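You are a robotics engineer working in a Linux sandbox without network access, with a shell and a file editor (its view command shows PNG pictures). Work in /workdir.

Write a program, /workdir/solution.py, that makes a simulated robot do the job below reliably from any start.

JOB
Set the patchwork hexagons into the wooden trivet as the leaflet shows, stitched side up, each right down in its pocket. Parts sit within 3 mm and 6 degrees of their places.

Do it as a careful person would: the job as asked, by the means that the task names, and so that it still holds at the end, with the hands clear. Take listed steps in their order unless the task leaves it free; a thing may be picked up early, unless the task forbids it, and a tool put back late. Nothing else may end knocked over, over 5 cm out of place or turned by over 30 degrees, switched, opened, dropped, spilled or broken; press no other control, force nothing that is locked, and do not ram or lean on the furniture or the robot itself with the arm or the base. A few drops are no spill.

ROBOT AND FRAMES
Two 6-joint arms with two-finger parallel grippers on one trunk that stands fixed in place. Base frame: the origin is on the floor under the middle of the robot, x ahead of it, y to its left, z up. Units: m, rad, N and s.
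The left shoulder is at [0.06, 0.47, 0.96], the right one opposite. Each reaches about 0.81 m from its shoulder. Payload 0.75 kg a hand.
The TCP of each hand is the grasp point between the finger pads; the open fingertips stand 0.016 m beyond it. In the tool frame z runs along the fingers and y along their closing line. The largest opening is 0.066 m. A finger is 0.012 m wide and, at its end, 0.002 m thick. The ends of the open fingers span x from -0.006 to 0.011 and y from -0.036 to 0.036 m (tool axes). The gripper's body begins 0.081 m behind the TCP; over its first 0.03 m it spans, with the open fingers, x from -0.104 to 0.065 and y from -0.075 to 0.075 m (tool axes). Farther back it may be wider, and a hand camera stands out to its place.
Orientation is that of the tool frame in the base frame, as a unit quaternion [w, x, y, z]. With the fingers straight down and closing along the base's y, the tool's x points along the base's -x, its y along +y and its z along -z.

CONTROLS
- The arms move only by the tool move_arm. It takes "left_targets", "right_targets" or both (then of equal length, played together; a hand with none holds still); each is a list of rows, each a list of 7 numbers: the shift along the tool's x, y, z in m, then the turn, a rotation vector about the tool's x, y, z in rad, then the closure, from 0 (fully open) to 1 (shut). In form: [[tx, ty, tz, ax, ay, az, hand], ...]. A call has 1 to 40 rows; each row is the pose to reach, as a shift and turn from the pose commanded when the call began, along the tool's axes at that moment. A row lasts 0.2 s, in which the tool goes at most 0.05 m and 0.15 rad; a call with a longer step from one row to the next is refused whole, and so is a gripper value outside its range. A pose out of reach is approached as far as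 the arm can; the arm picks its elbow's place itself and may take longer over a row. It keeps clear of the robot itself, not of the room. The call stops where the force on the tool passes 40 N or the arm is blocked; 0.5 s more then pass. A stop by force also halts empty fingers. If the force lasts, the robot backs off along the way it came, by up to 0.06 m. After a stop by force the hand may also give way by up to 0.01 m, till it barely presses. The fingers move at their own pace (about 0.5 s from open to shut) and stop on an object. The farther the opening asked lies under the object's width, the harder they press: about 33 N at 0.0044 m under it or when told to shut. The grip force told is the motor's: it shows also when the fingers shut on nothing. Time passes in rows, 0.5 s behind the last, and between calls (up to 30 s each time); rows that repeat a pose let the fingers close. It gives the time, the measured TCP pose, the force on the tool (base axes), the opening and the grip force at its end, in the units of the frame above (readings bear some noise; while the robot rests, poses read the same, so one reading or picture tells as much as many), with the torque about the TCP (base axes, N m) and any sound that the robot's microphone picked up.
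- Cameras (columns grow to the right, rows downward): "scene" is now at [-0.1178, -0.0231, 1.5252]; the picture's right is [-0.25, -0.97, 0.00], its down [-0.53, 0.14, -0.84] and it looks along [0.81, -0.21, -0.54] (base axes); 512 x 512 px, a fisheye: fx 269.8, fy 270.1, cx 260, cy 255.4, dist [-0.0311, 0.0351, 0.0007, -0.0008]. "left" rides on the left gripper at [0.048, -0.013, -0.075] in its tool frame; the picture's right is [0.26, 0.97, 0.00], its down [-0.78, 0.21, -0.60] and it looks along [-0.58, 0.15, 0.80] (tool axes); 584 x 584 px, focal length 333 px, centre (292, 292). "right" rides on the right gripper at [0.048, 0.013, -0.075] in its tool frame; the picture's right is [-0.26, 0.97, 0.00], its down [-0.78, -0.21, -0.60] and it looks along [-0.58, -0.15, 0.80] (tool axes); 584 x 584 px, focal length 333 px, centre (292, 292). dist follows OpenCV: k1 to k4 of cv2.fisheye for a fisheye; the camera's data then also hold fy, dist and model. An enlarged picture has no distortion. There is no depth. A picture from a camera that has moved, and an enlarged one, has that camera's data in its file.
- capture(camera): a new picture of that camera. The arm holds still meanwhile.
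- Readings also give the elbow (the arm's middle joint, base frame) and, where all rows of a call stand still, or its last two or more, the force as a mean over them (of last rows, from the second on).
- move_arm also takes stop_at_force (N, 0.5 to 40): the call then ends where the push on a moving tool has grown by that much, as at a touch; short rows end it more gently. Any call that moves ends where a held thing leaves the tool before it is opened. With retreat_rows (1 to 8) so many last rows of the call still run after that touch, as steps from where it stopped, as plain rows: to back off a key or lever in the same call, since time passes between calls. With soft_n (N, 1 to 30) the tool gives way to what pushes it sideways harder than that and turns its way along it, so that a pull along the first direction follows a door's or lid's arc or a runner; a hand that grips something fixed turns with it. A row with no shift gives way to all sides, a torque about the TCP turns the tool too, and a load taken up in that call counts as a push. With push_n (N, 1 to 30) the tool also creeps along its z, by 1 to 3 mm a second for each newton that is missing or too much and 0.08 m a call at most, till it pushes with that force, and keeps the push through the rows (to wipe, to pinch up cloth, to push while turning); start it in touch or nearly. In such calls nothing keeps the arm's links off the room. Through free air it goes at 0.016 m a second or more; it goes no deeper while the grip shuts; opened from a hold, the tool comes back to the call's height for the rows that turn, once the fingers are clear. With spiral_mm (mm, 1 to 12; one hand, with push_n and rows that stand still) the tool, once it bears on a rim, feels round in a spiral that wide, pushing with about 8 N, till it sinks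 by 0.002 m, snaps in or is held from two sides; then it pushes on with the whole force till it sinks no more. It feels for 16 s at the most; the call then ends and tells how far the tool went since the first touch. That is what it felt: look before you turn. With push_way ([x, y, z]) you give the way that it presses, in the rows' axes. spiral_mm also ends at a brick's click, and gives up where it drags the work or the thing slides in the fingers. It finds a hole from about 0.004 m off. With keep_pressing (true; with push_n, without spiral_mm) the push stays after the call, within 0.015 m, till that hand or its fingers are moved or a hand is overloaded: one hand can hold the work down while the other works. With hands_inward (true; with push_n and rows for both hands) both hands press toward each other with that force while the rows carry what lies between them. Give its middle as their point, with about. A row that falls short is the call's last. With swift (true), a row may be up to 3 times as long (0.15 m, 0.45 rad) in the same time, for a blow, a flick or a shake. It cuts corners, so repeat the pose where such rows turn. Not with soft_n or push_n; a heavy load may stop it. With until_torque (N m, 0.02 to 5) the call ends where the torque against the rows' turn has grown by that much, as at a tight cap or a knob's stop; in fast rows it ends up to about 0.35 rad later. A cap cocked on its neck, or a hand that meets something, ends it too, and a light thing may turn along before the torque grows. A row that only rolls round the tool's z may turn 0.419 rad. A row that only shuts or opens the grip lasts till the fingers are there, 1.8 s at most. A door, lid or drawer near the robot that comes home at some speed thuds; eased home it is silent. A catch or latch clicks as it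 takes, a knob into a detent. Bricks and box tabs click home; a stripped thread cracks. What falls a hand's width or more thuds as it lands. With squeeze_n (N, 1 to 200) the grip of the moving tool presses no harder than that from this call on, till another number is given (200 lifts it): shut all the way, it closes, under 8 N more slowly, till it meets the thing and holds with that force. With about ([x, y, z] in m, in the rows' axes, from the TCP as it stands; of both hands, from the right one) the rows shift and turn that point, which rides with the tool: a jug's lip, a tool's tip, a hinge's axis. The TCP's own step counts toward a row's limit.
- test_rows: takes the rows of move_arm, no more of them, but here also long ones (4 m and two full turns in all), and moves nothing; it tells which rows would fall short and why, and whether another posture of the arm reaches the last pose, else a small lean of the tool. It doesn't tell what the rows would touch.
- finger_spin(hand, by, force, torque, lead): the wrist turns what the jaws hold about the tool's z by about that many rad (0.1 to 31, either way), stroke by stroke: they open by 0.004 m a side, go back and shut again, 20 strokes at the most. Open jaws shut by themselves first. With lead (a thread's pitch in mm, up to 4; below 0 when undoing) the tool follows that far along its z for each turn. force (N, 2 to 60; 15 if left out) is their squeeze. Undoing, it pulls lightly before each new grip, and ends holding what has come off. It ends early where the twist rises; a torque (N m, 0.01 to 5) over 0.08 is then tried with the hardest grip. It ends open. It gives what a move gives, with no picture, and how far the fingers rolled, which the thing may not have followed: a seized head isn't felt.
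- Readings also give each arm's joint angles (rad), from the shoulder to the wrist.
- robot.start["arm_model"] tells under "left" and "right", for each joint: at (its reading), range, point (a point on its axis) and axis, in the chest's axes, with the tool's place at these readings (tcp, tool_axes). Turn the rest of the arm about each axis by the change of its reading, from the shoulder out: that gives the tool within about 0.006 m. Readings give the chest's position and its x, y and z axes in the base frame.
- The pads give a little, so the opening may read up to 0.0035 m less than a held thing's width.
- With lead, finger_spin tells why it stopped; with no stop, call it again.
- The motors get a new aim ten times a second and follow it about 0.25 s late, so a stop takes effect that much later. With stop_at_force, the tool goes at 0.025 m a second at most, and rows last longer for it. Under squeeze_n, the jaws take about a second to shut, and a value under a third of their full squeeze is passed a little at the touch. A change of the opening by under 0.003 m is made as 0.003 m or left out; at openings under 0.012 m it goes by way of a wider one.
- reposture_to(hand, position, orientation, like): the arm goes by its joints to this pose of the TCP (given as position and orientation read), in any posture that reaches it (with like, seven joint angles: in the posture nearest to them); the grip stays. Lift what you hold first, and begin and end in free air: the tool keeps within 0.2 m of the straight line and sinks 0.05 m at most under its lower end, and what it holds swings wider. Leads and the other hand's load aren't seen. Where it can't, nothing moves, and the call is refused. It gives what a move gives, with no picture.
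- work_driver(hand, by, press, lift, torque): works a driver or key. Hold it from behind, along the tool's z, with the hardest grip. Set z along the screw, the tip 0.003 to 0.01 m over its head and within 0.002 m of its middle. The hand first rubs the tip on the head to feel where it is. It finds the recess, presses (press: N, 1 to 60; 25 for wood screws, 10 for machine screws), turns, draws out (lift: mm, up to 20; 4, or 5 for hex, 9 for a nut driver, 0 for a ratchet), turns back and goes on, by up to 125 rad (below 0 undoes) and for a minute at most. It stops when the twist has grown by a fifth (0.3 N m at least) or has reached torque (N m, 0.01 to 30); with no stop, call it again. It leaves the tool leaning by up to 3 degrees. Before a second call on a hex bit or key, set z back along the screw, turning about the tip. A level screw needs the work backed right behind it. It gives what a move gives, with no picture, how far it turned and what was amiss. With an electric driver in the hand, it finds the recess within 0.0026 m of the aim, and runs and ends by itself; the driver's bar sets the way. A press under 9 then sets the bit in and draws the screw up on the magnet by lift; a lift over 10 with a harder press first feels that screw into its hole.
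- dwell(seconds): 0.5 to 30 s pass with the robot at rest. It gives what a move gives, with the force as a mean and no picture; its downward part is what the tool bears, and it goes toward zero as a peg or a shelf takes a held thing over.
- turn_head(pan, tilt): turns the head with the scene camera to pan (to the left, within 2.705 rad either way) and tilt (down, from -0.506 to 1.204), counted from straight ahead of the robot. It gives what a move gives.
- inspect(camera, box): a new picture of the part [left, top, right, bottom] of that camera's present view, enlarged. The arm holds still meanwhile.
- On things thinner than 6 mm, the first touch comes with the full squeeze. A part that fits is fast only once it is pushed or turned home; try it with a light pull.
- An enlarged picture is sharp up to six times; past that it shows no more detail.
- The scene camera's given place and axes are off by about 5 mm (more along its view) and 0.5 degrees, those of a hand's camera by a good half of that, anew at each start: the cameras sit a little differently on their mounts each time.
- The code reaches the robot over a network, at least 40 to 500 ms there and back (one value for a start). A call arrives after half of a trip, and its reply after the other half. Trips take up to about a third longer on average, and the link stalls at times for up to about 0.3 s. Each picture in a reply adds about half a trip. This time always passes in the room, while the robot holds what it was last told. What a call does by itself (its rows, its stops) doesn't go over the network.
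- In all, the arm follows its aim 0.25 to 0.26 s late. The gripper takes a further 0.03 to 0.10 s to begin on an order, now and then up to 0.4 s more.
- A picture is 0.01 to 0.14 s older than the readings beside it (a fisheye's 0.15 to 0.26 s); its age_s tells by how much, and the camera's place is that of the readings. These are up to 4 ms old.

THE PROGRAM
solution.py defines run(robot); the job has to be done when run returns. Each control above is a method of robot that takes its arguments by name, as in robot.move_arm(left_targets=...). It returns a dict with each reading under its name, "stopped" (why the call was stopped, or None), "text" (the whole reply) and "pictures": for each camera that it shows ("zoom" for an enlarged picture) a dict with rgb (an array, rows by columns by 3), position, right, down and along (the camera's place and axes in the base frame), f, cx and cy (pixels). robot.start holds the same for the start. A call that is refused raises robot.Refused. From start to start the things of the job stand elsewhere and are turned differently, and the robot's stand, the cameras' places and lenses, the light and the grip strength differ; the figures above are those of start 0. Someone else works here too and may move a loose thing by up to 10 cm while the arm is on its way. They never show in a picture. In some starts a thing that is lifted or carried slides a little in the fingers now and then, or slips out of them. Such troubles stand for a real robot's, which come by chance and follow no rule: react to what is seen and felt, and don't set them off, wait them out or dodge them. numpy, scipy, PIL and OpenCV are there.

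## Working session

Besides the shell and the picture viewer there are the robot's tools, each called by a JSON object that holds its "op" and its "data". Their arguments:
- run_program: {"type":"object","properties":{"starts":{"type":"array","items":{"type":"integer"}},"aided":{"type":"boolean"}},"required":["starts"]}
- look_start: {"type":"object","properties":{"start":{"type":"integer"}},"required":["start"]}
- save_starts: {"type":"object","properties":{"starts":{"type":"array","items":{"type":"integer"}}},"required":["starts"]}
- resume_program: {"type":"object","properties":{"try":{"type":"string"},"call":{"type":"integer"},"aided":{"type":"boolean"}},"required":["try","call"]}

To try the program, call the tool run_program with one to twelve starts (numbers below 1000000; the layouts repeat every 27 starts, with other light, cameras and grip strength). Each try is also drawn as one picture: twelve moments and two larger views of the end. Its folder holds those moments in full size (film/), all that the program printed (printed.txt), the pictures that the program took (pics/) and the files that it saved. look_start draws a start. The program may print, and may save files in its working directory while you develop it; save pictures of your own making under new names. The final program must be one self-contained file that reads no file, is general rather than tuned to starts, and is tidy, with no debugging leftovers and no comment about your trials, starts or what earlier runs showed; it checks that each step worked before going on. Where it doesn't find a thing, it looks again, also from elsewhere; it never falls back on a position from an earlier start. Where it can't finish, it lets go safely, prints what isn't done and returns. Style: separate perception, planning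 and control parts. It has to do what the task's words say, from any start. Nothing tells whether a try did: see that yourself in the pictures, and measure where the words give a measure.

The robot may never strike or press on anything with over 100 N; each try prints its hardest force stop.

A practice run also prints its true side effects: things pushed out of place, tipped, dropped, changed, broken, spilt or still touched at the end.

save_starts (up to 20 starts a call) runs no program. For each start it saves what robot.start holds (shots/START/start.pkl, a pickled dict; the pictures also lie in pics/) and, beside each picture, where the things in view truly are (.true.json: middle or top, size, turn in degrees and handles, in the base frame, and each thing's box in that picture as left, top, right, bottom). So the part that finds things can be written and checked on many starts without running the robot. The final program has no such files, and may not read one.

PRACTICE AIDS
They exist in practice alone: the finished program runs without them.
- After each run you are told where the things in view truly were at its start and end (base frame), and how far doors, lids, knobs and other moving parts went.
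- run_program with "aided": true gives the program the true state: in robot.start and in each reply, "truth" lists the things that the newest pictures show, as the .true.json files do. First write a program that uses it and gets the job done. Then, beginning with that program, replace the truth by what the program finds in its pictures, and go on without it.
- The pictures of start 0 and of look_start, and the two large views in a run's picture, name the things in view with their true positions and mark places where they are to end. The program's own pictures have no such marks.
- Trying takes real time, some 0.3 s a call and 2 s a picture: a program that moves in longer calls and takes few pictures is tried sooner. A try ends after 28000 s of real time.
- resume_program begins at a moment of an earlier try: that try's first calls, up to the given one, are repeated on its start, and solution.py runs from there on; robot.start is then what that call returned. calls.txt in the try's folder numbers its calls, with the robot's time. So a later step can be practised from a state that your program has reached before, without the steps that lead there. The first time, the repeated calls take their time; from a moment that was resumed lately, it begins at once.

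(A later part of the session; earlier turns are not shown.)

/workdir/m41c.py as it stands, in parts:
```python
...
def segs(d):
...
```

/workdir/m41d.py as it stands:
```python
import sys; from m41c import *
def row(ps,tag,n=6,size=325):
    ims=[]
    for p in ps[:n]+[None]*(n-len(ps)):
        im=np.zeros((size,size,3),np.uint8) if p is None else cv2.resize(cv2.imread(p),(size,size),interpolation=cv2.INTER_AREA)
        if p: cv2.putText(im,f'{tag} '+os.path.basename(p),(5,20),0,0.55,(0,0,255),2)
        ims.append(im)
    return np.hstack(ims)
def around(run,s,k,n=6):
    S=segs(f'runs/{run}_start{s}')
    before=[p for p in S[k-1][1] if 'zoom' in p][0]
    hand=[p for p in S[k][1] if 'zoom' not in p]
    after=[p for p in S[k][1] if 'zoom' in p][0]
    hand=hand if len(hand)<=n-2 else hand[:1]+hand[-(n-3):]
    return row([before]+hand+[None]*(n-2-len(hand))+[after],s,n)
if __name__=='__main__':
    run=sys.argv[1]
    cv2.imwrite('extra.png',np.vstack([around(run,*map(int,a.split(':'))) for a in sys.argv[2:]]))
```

View /workdir/end42_0.png

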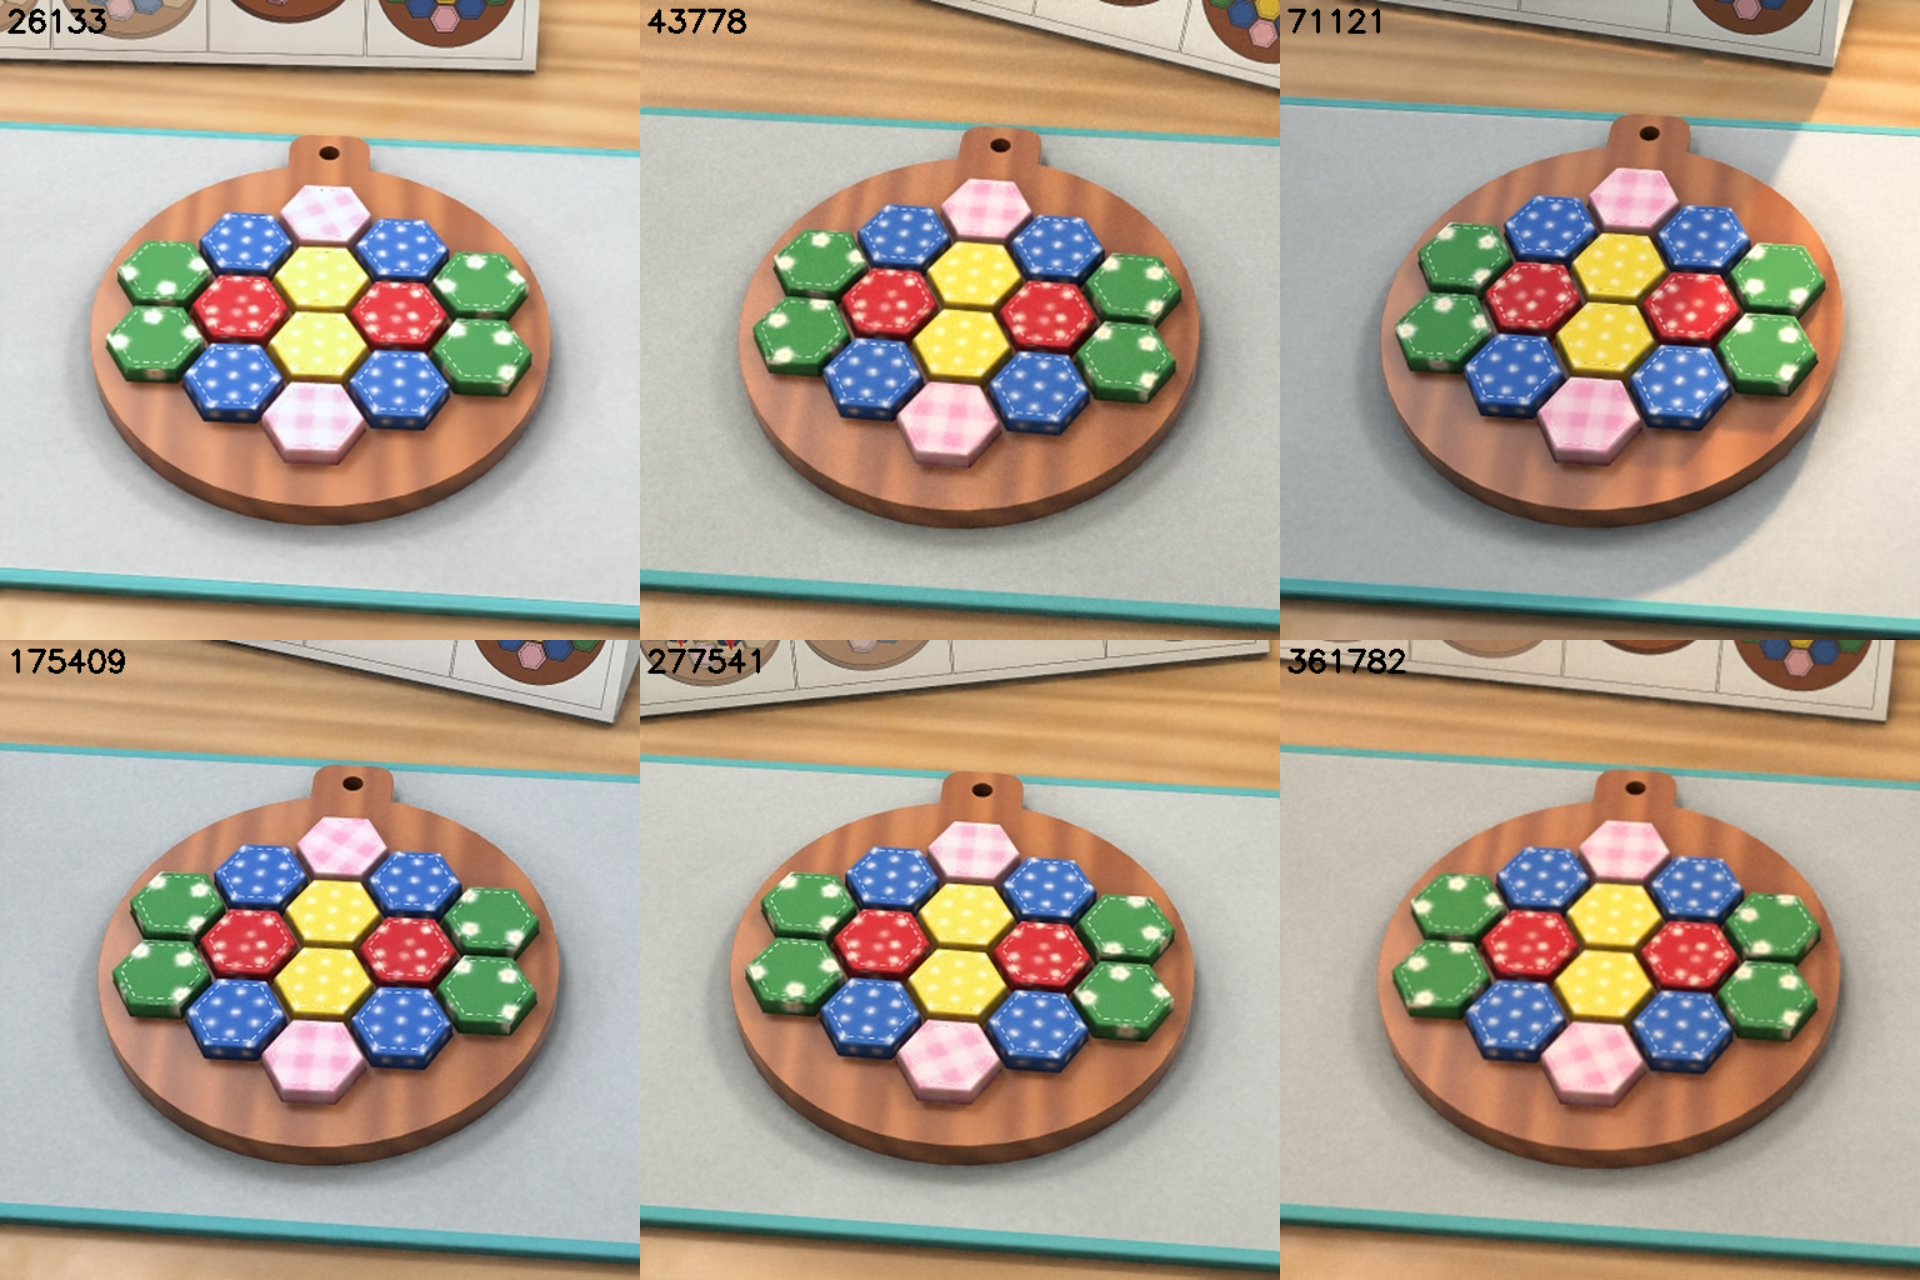

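View /workdir/end42_1.png

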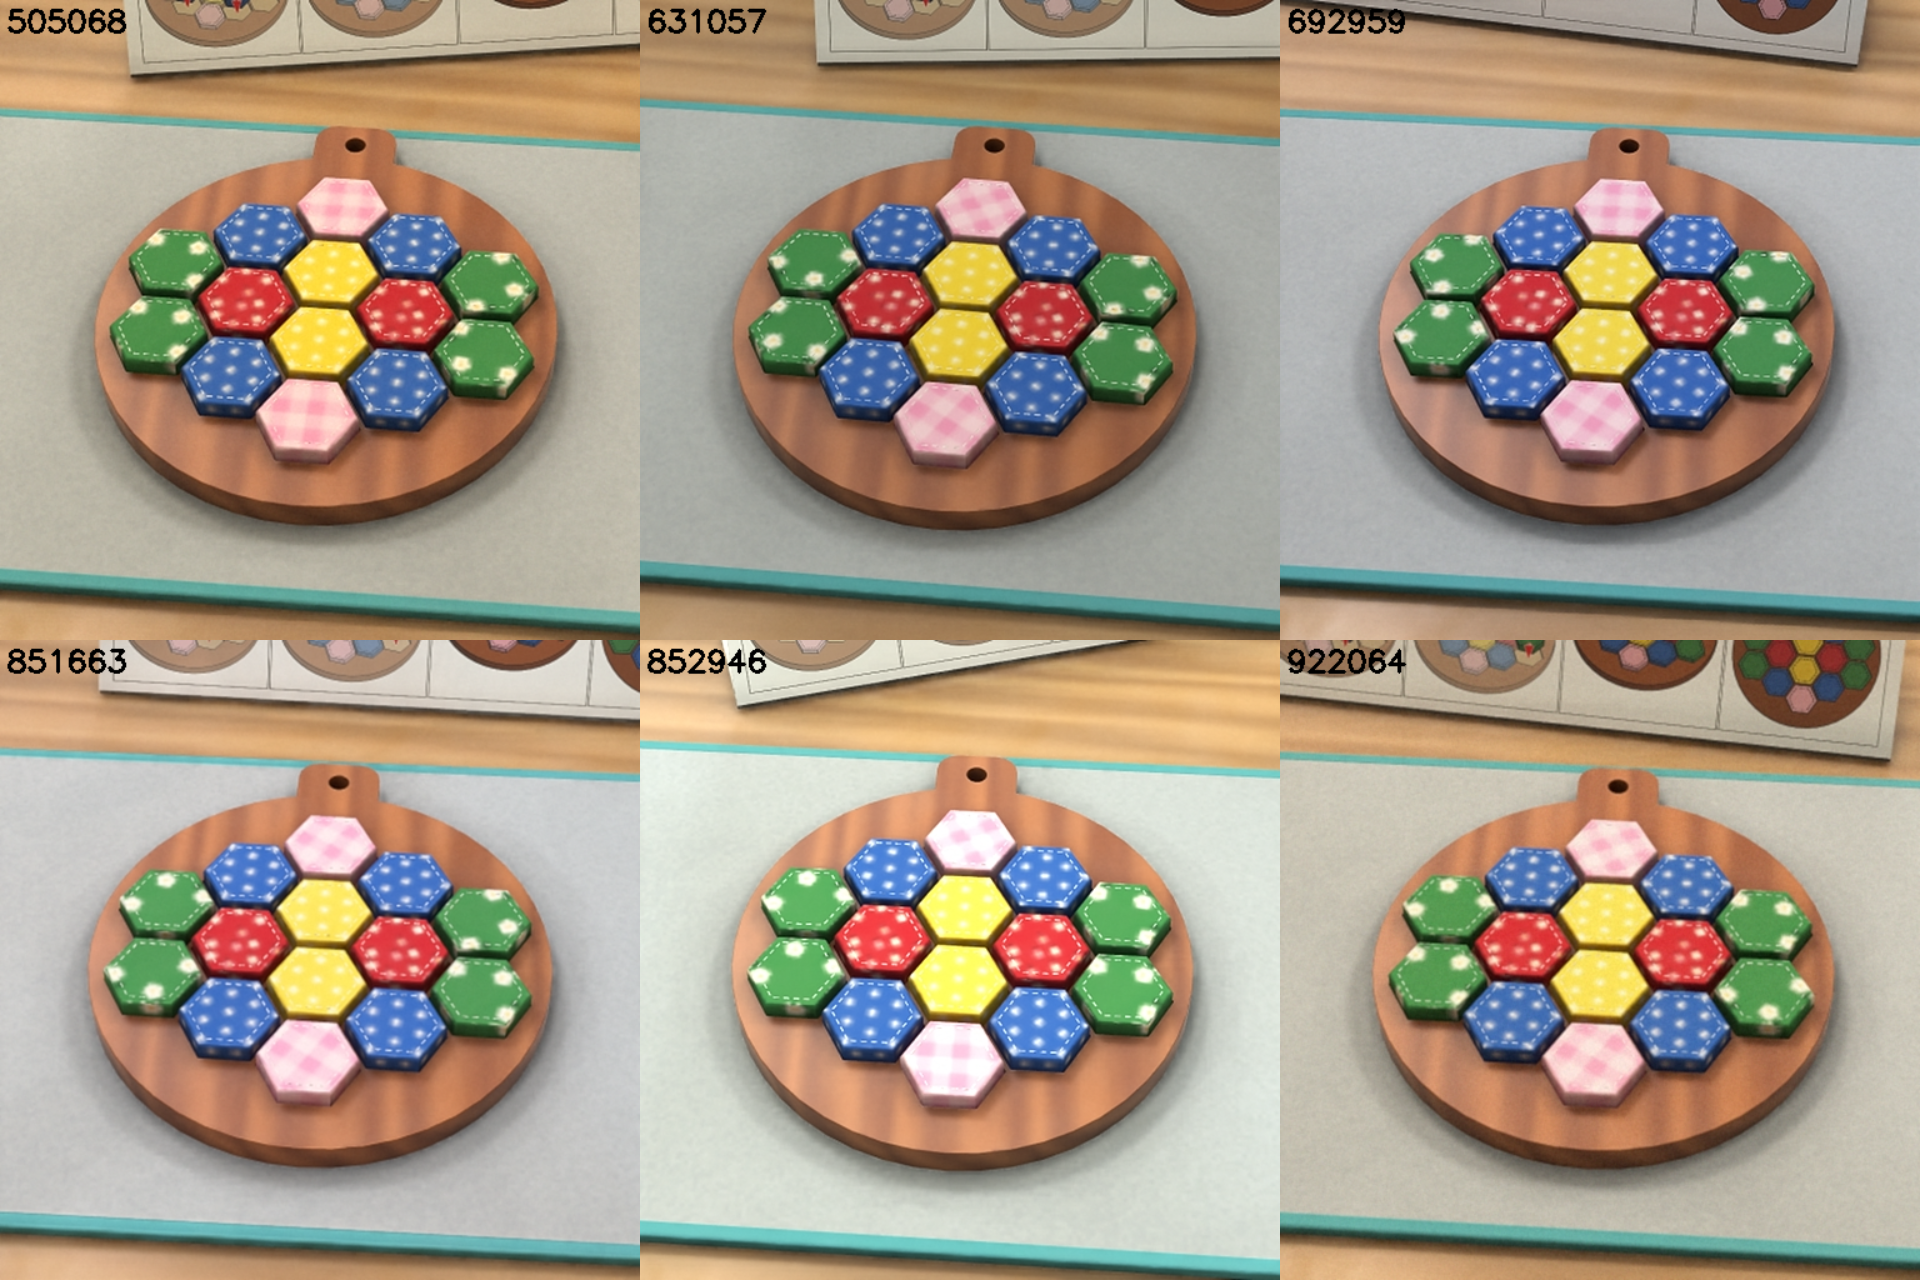

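View /workdir/stitch042.png

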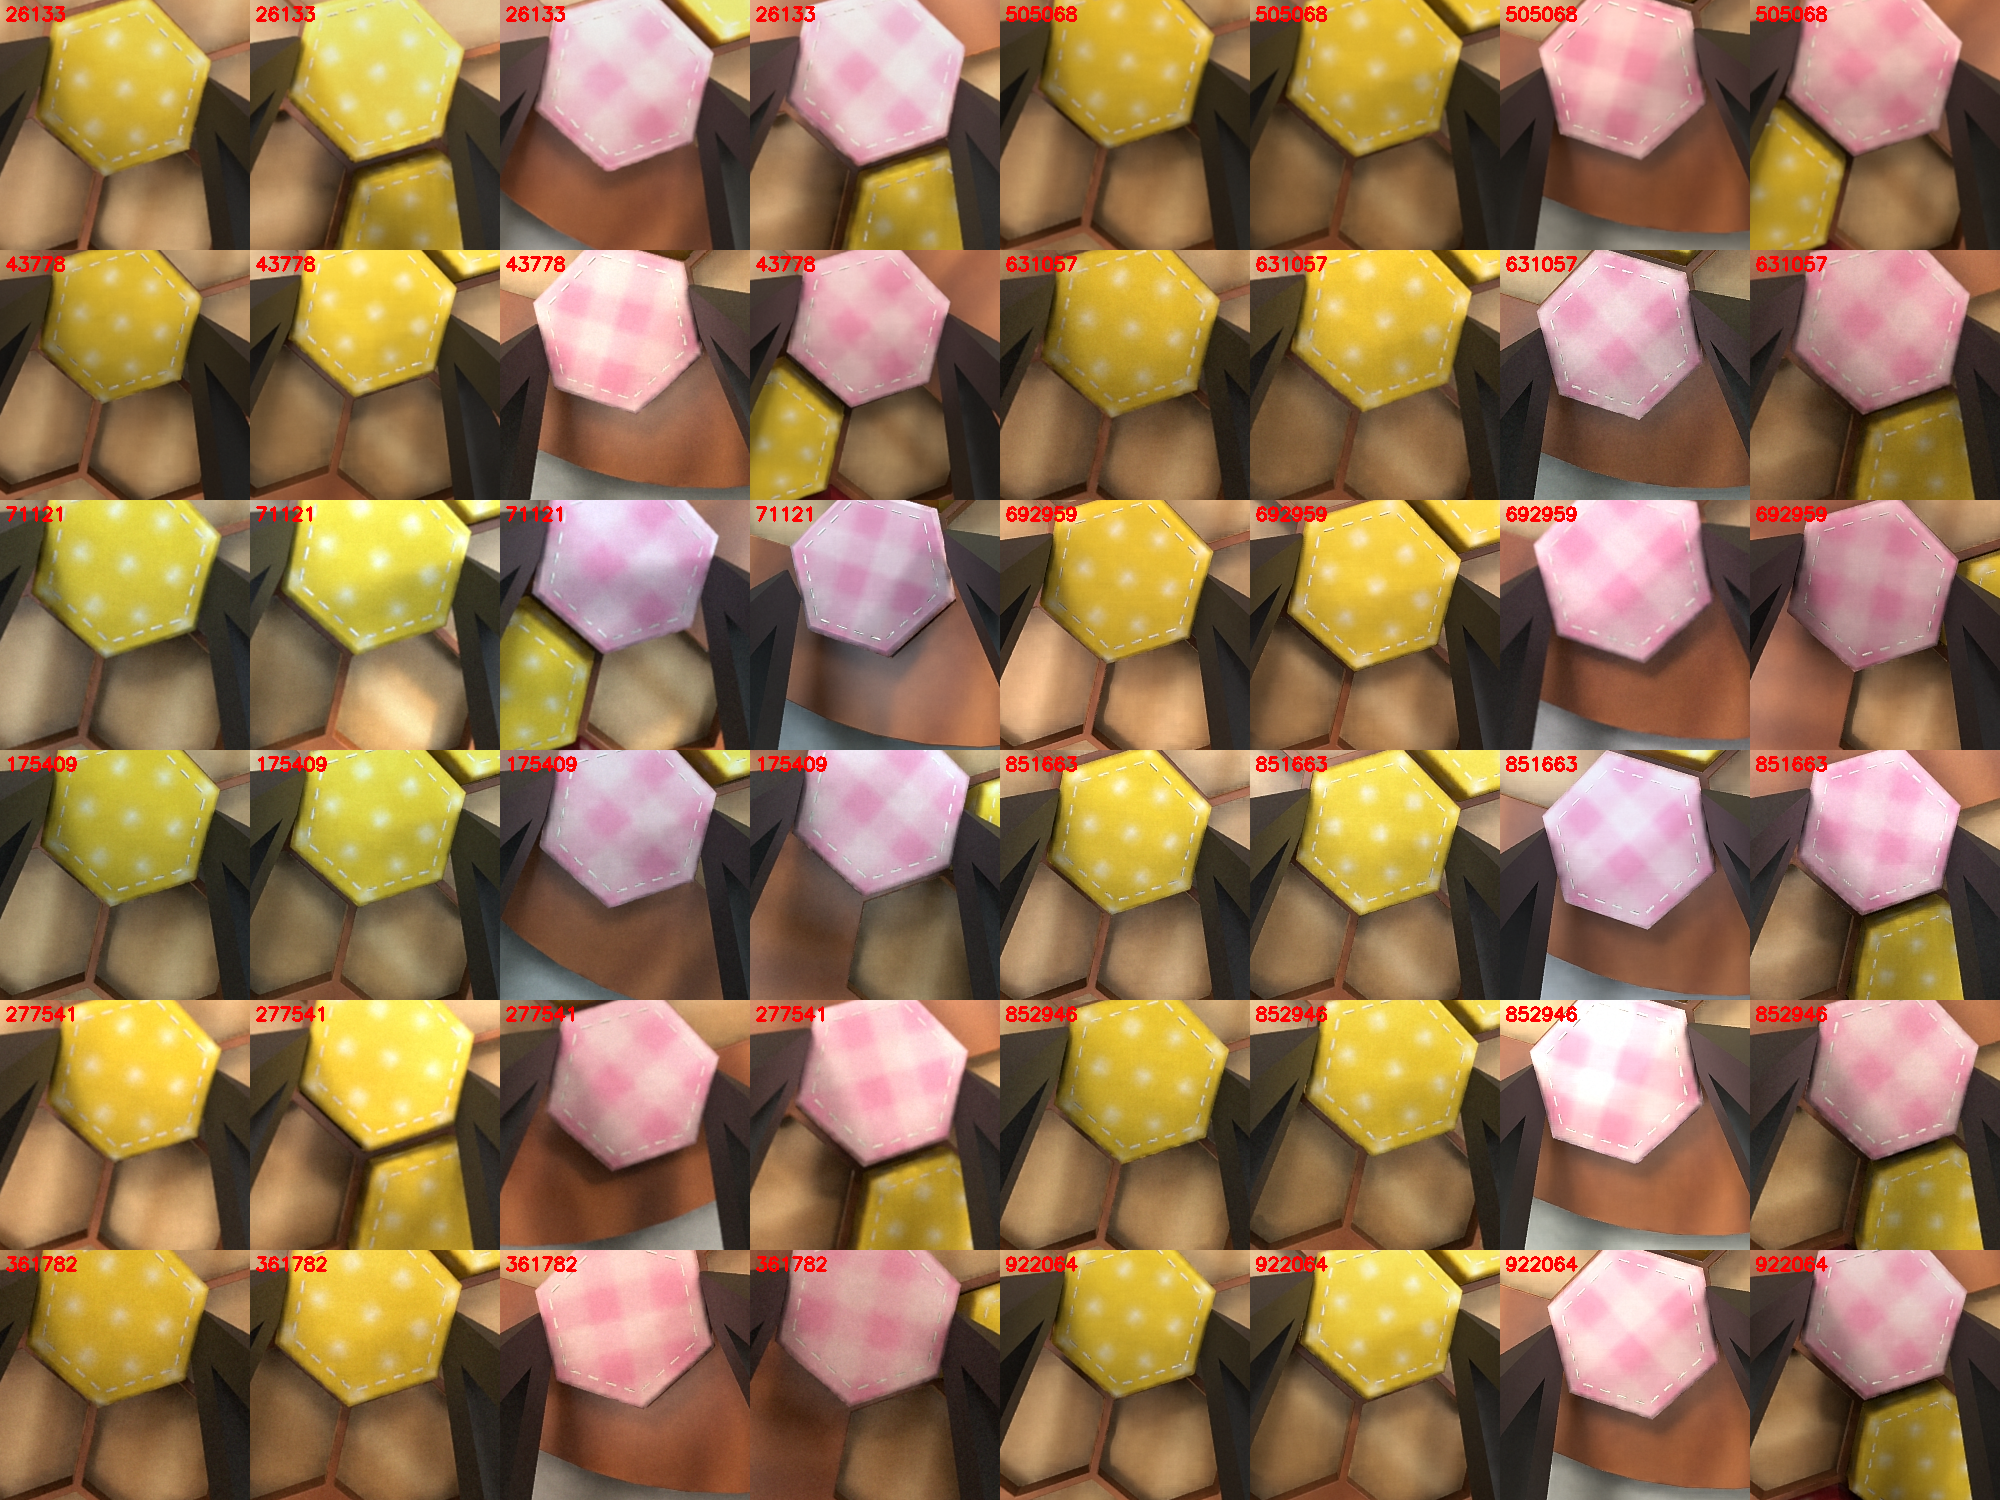

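View /workdir/extra.png

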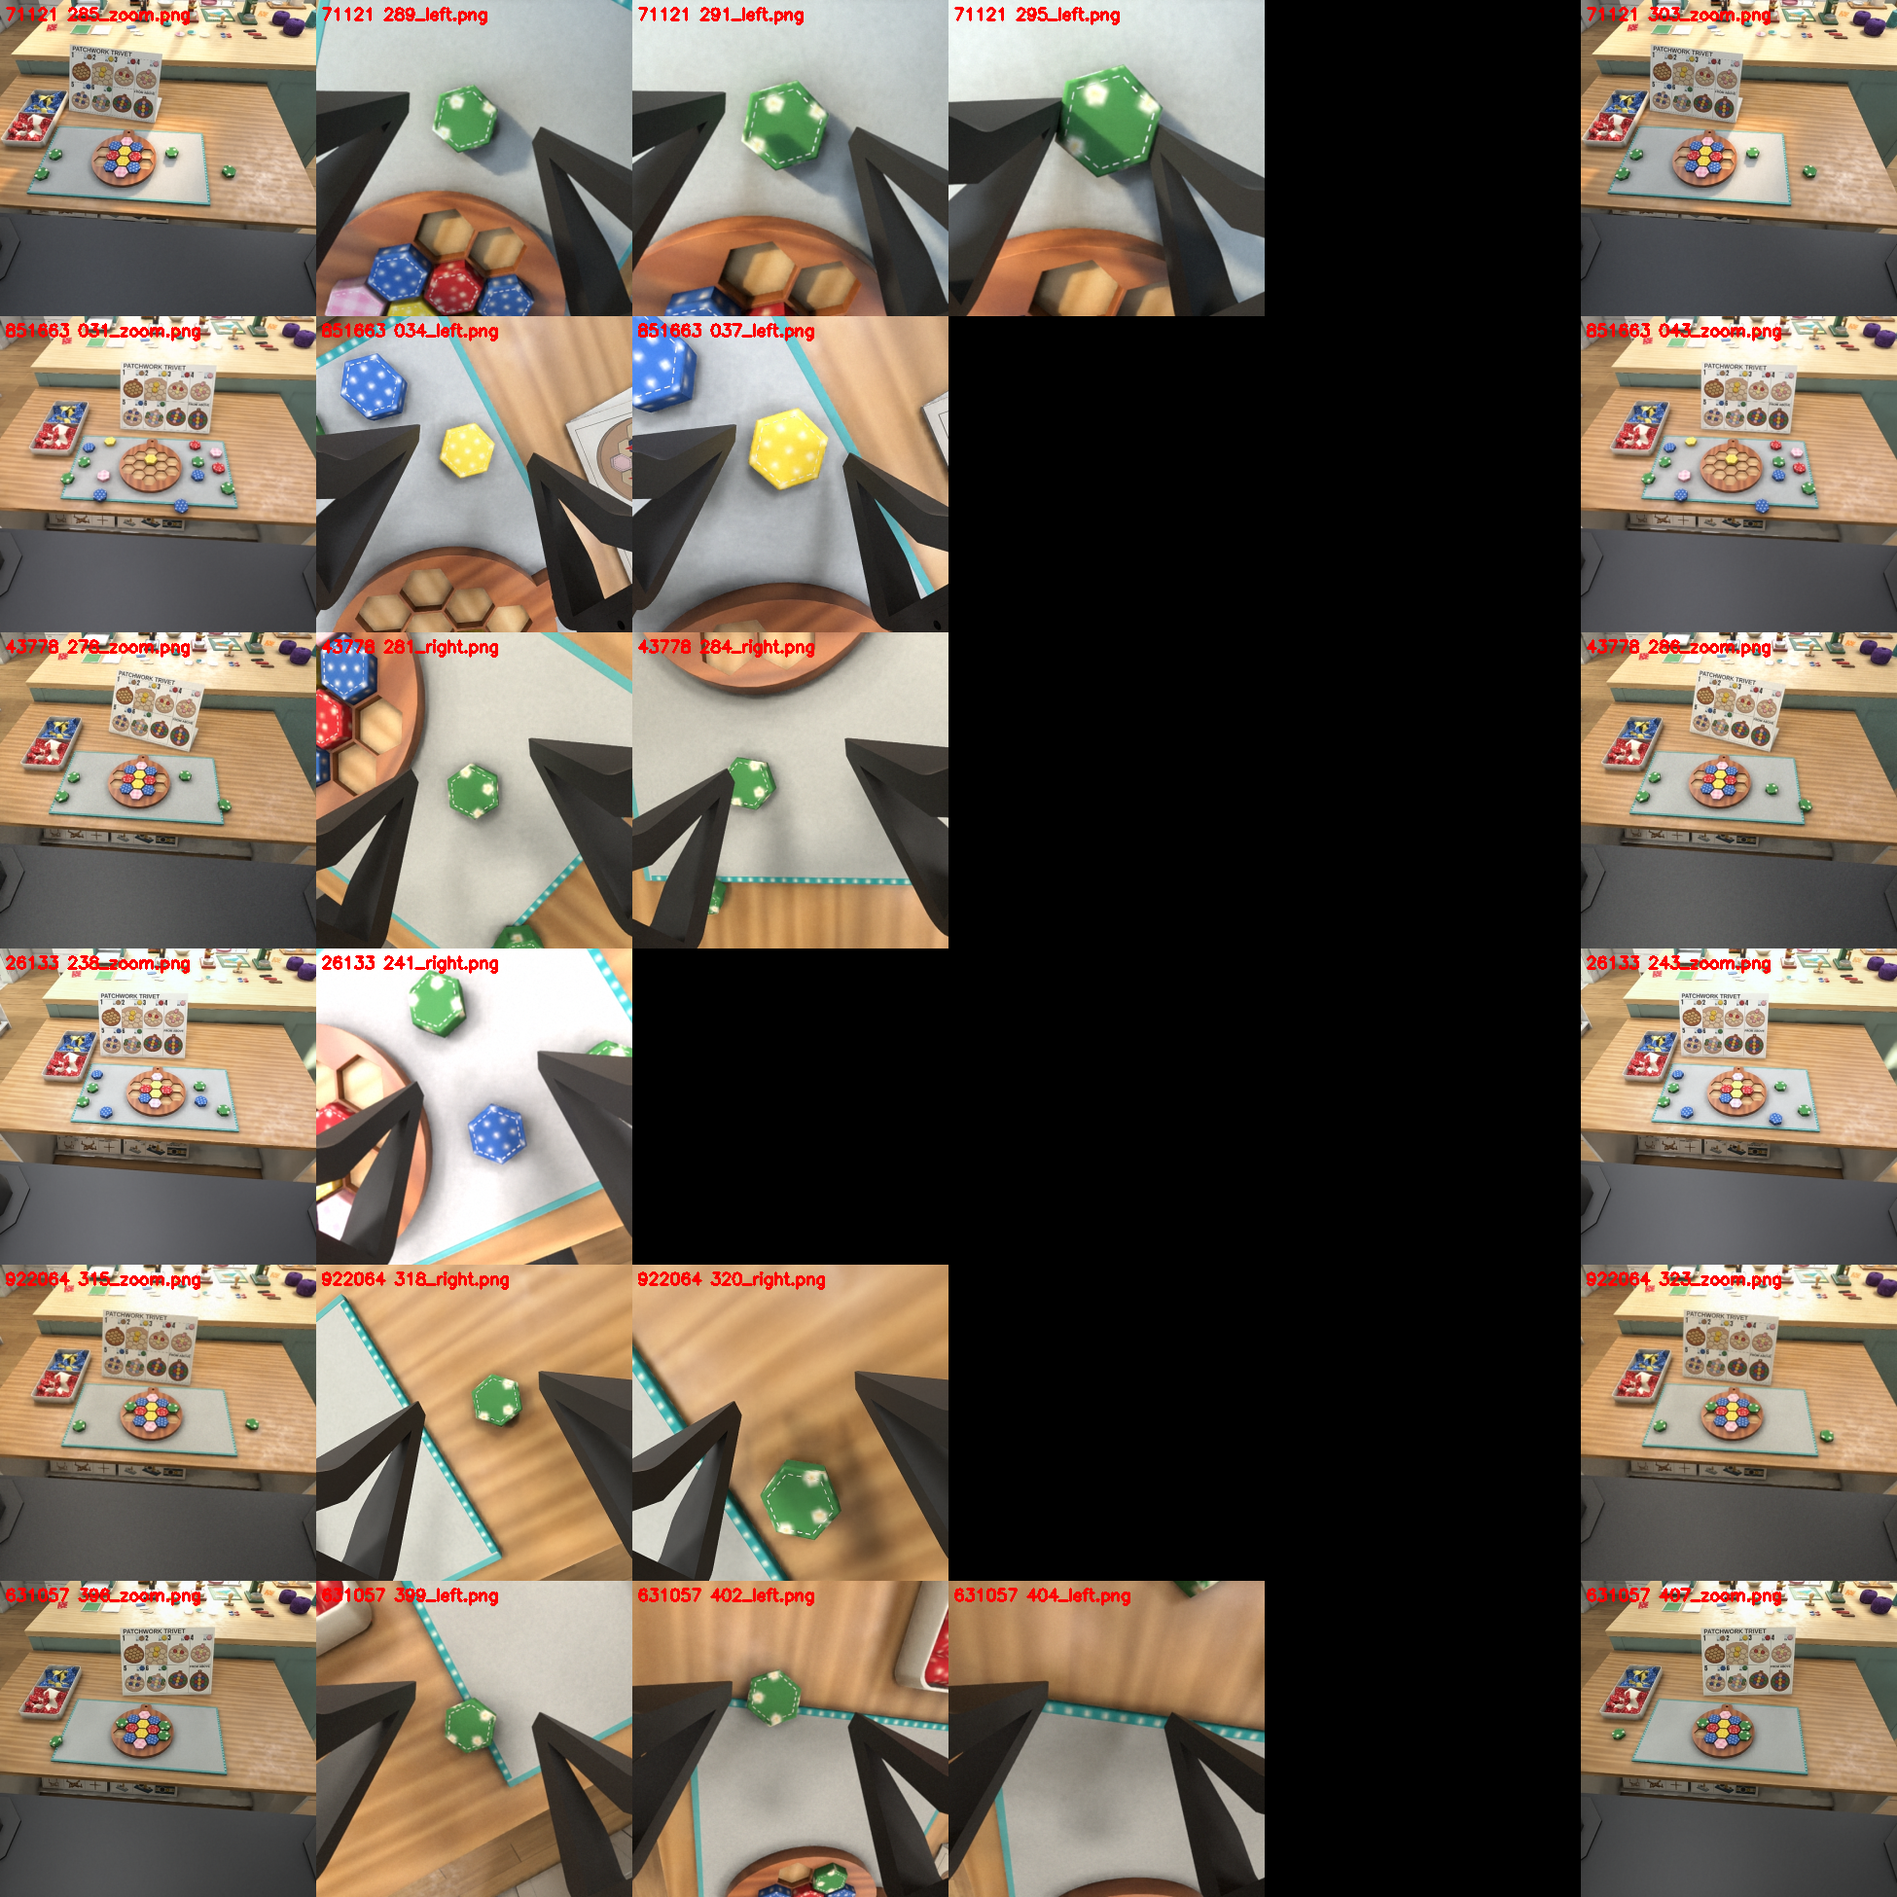

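```bash
cd /workdir; export OMP_NUM_THREADS=1; python - <<'E'
from m41d import *
S=segs('runs/042_start631057')
rows=[row([S[k][1][-1] for k in range(8,14)],'head')]
for k in (14,15):
    p=S[k][1]; rows.append(row([p[0],p[2]]+p[-5:-2]+p[-1:],k))
cv2.imwrite('extra.png',np.vstack(rows))
E
```

```text
(no output)
```

View /workdir/extra.png

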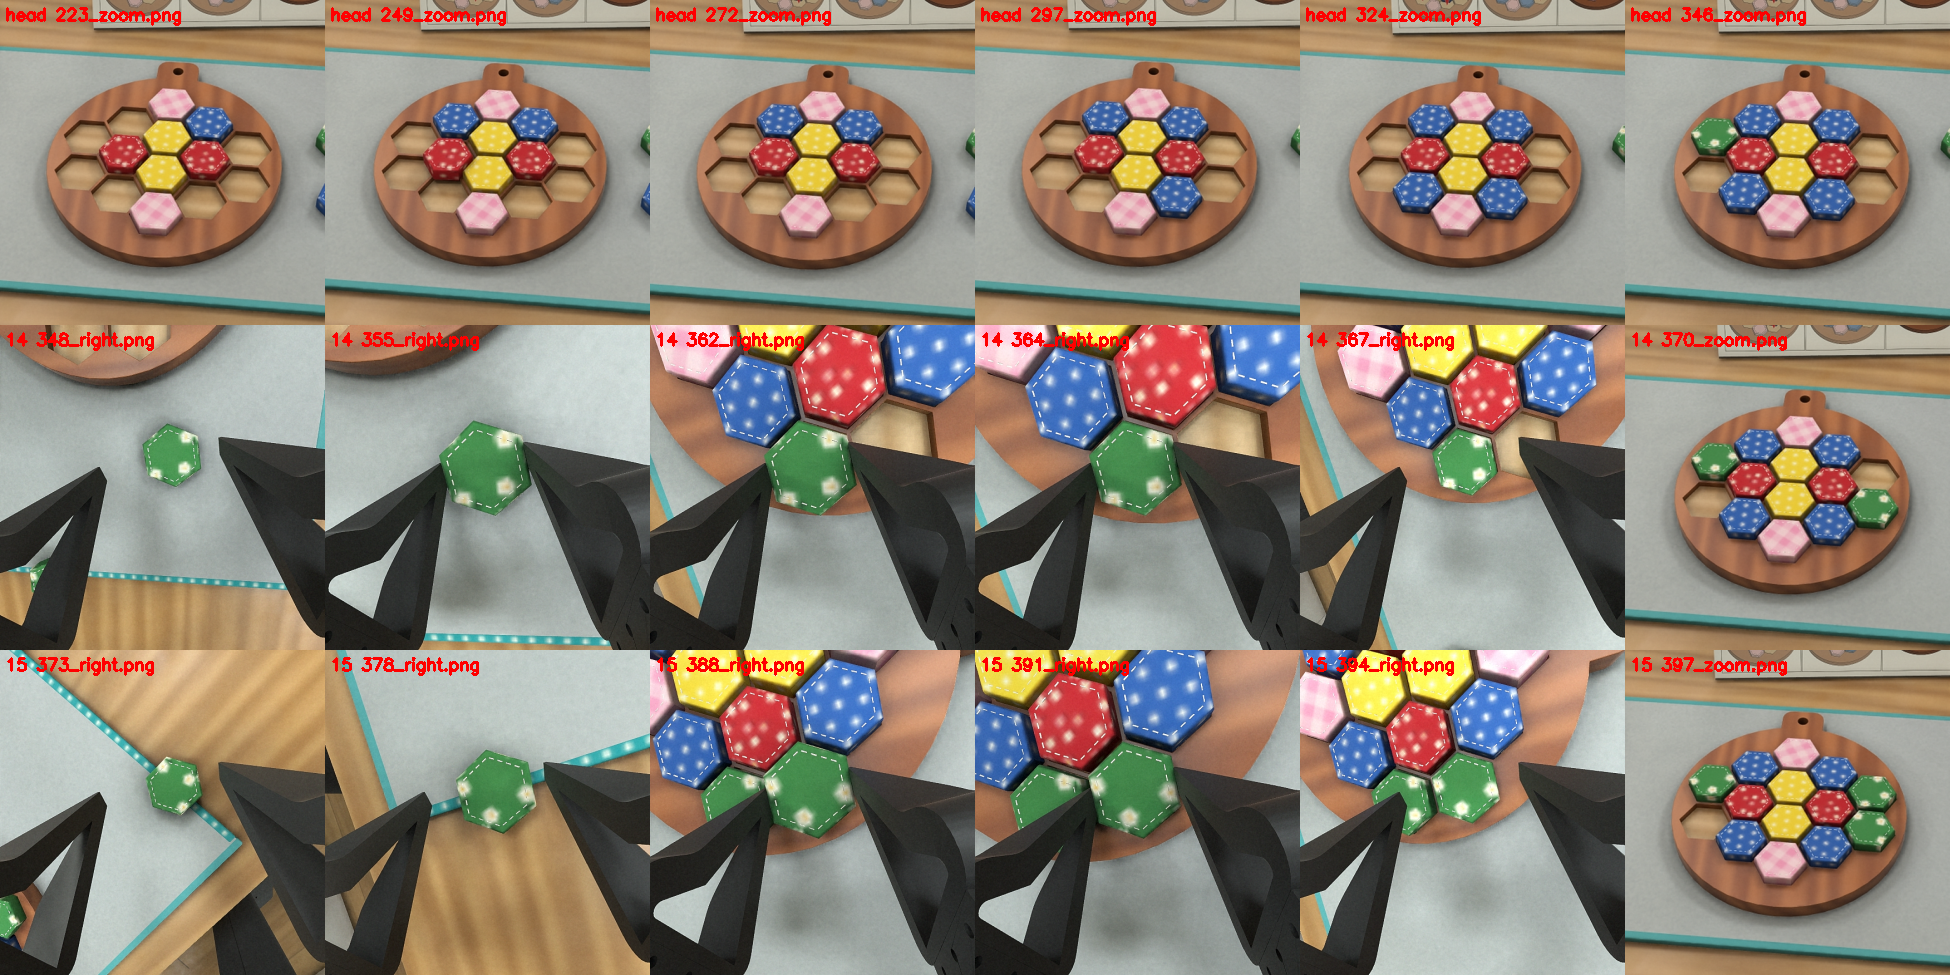

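```bash
cd /workdir && cmp solution.py final_v9.py && echo same && wc -l solution.py && ls runs | tail -5 && ls *.py | tr '\n' ' '
```

```text
same
1555 solution.py
042_start692959
042_start71121
042_start851663
042_start852946
042_start922064
an1.py base.py build.py ck.py d1.py d10.py d2.py d3.py d4.py d5.py d6.py d7.py d8.py d9.py dev.py devhead.py e1.py e2.py e3.py e4.py e5.py e6.py ed.py ev.py exp1.py final_v7.py final_v8.py final_v9.py fl.py geo1.py geo2.py lag1.py lint.py lv.py m1.py m2.py m3.py m32.py m32b.py m32c.py m33.py m33c.py m36.py m36b.py m4.py m41.py m41c.py m41d.py m42.py m5.py m6.py m7.py m8.py mk13.py mkres.py mkset.py mom.py mont.py ov.py p1.py p2.py p3.py p4.py p5.py p6.py p7.py p8.py pk.py pk2.py q1.py q2.py q3.py q4.py q5.py q6.py s1.py s2.py s3.py s4.py s5.py s6.py s7.py s8.py sh.py sh2.py sh3.py solution.py stat1.py t1.py t10.py t11.py t12.py t2.py t3.py t4.py t5.py t6.py t7.py t8.py t9.py x_drop.py x_drop2.py x_drop3.py x_few.py x_flip.py x_map.py x_slide.py x_stand.py x_two.py 
```

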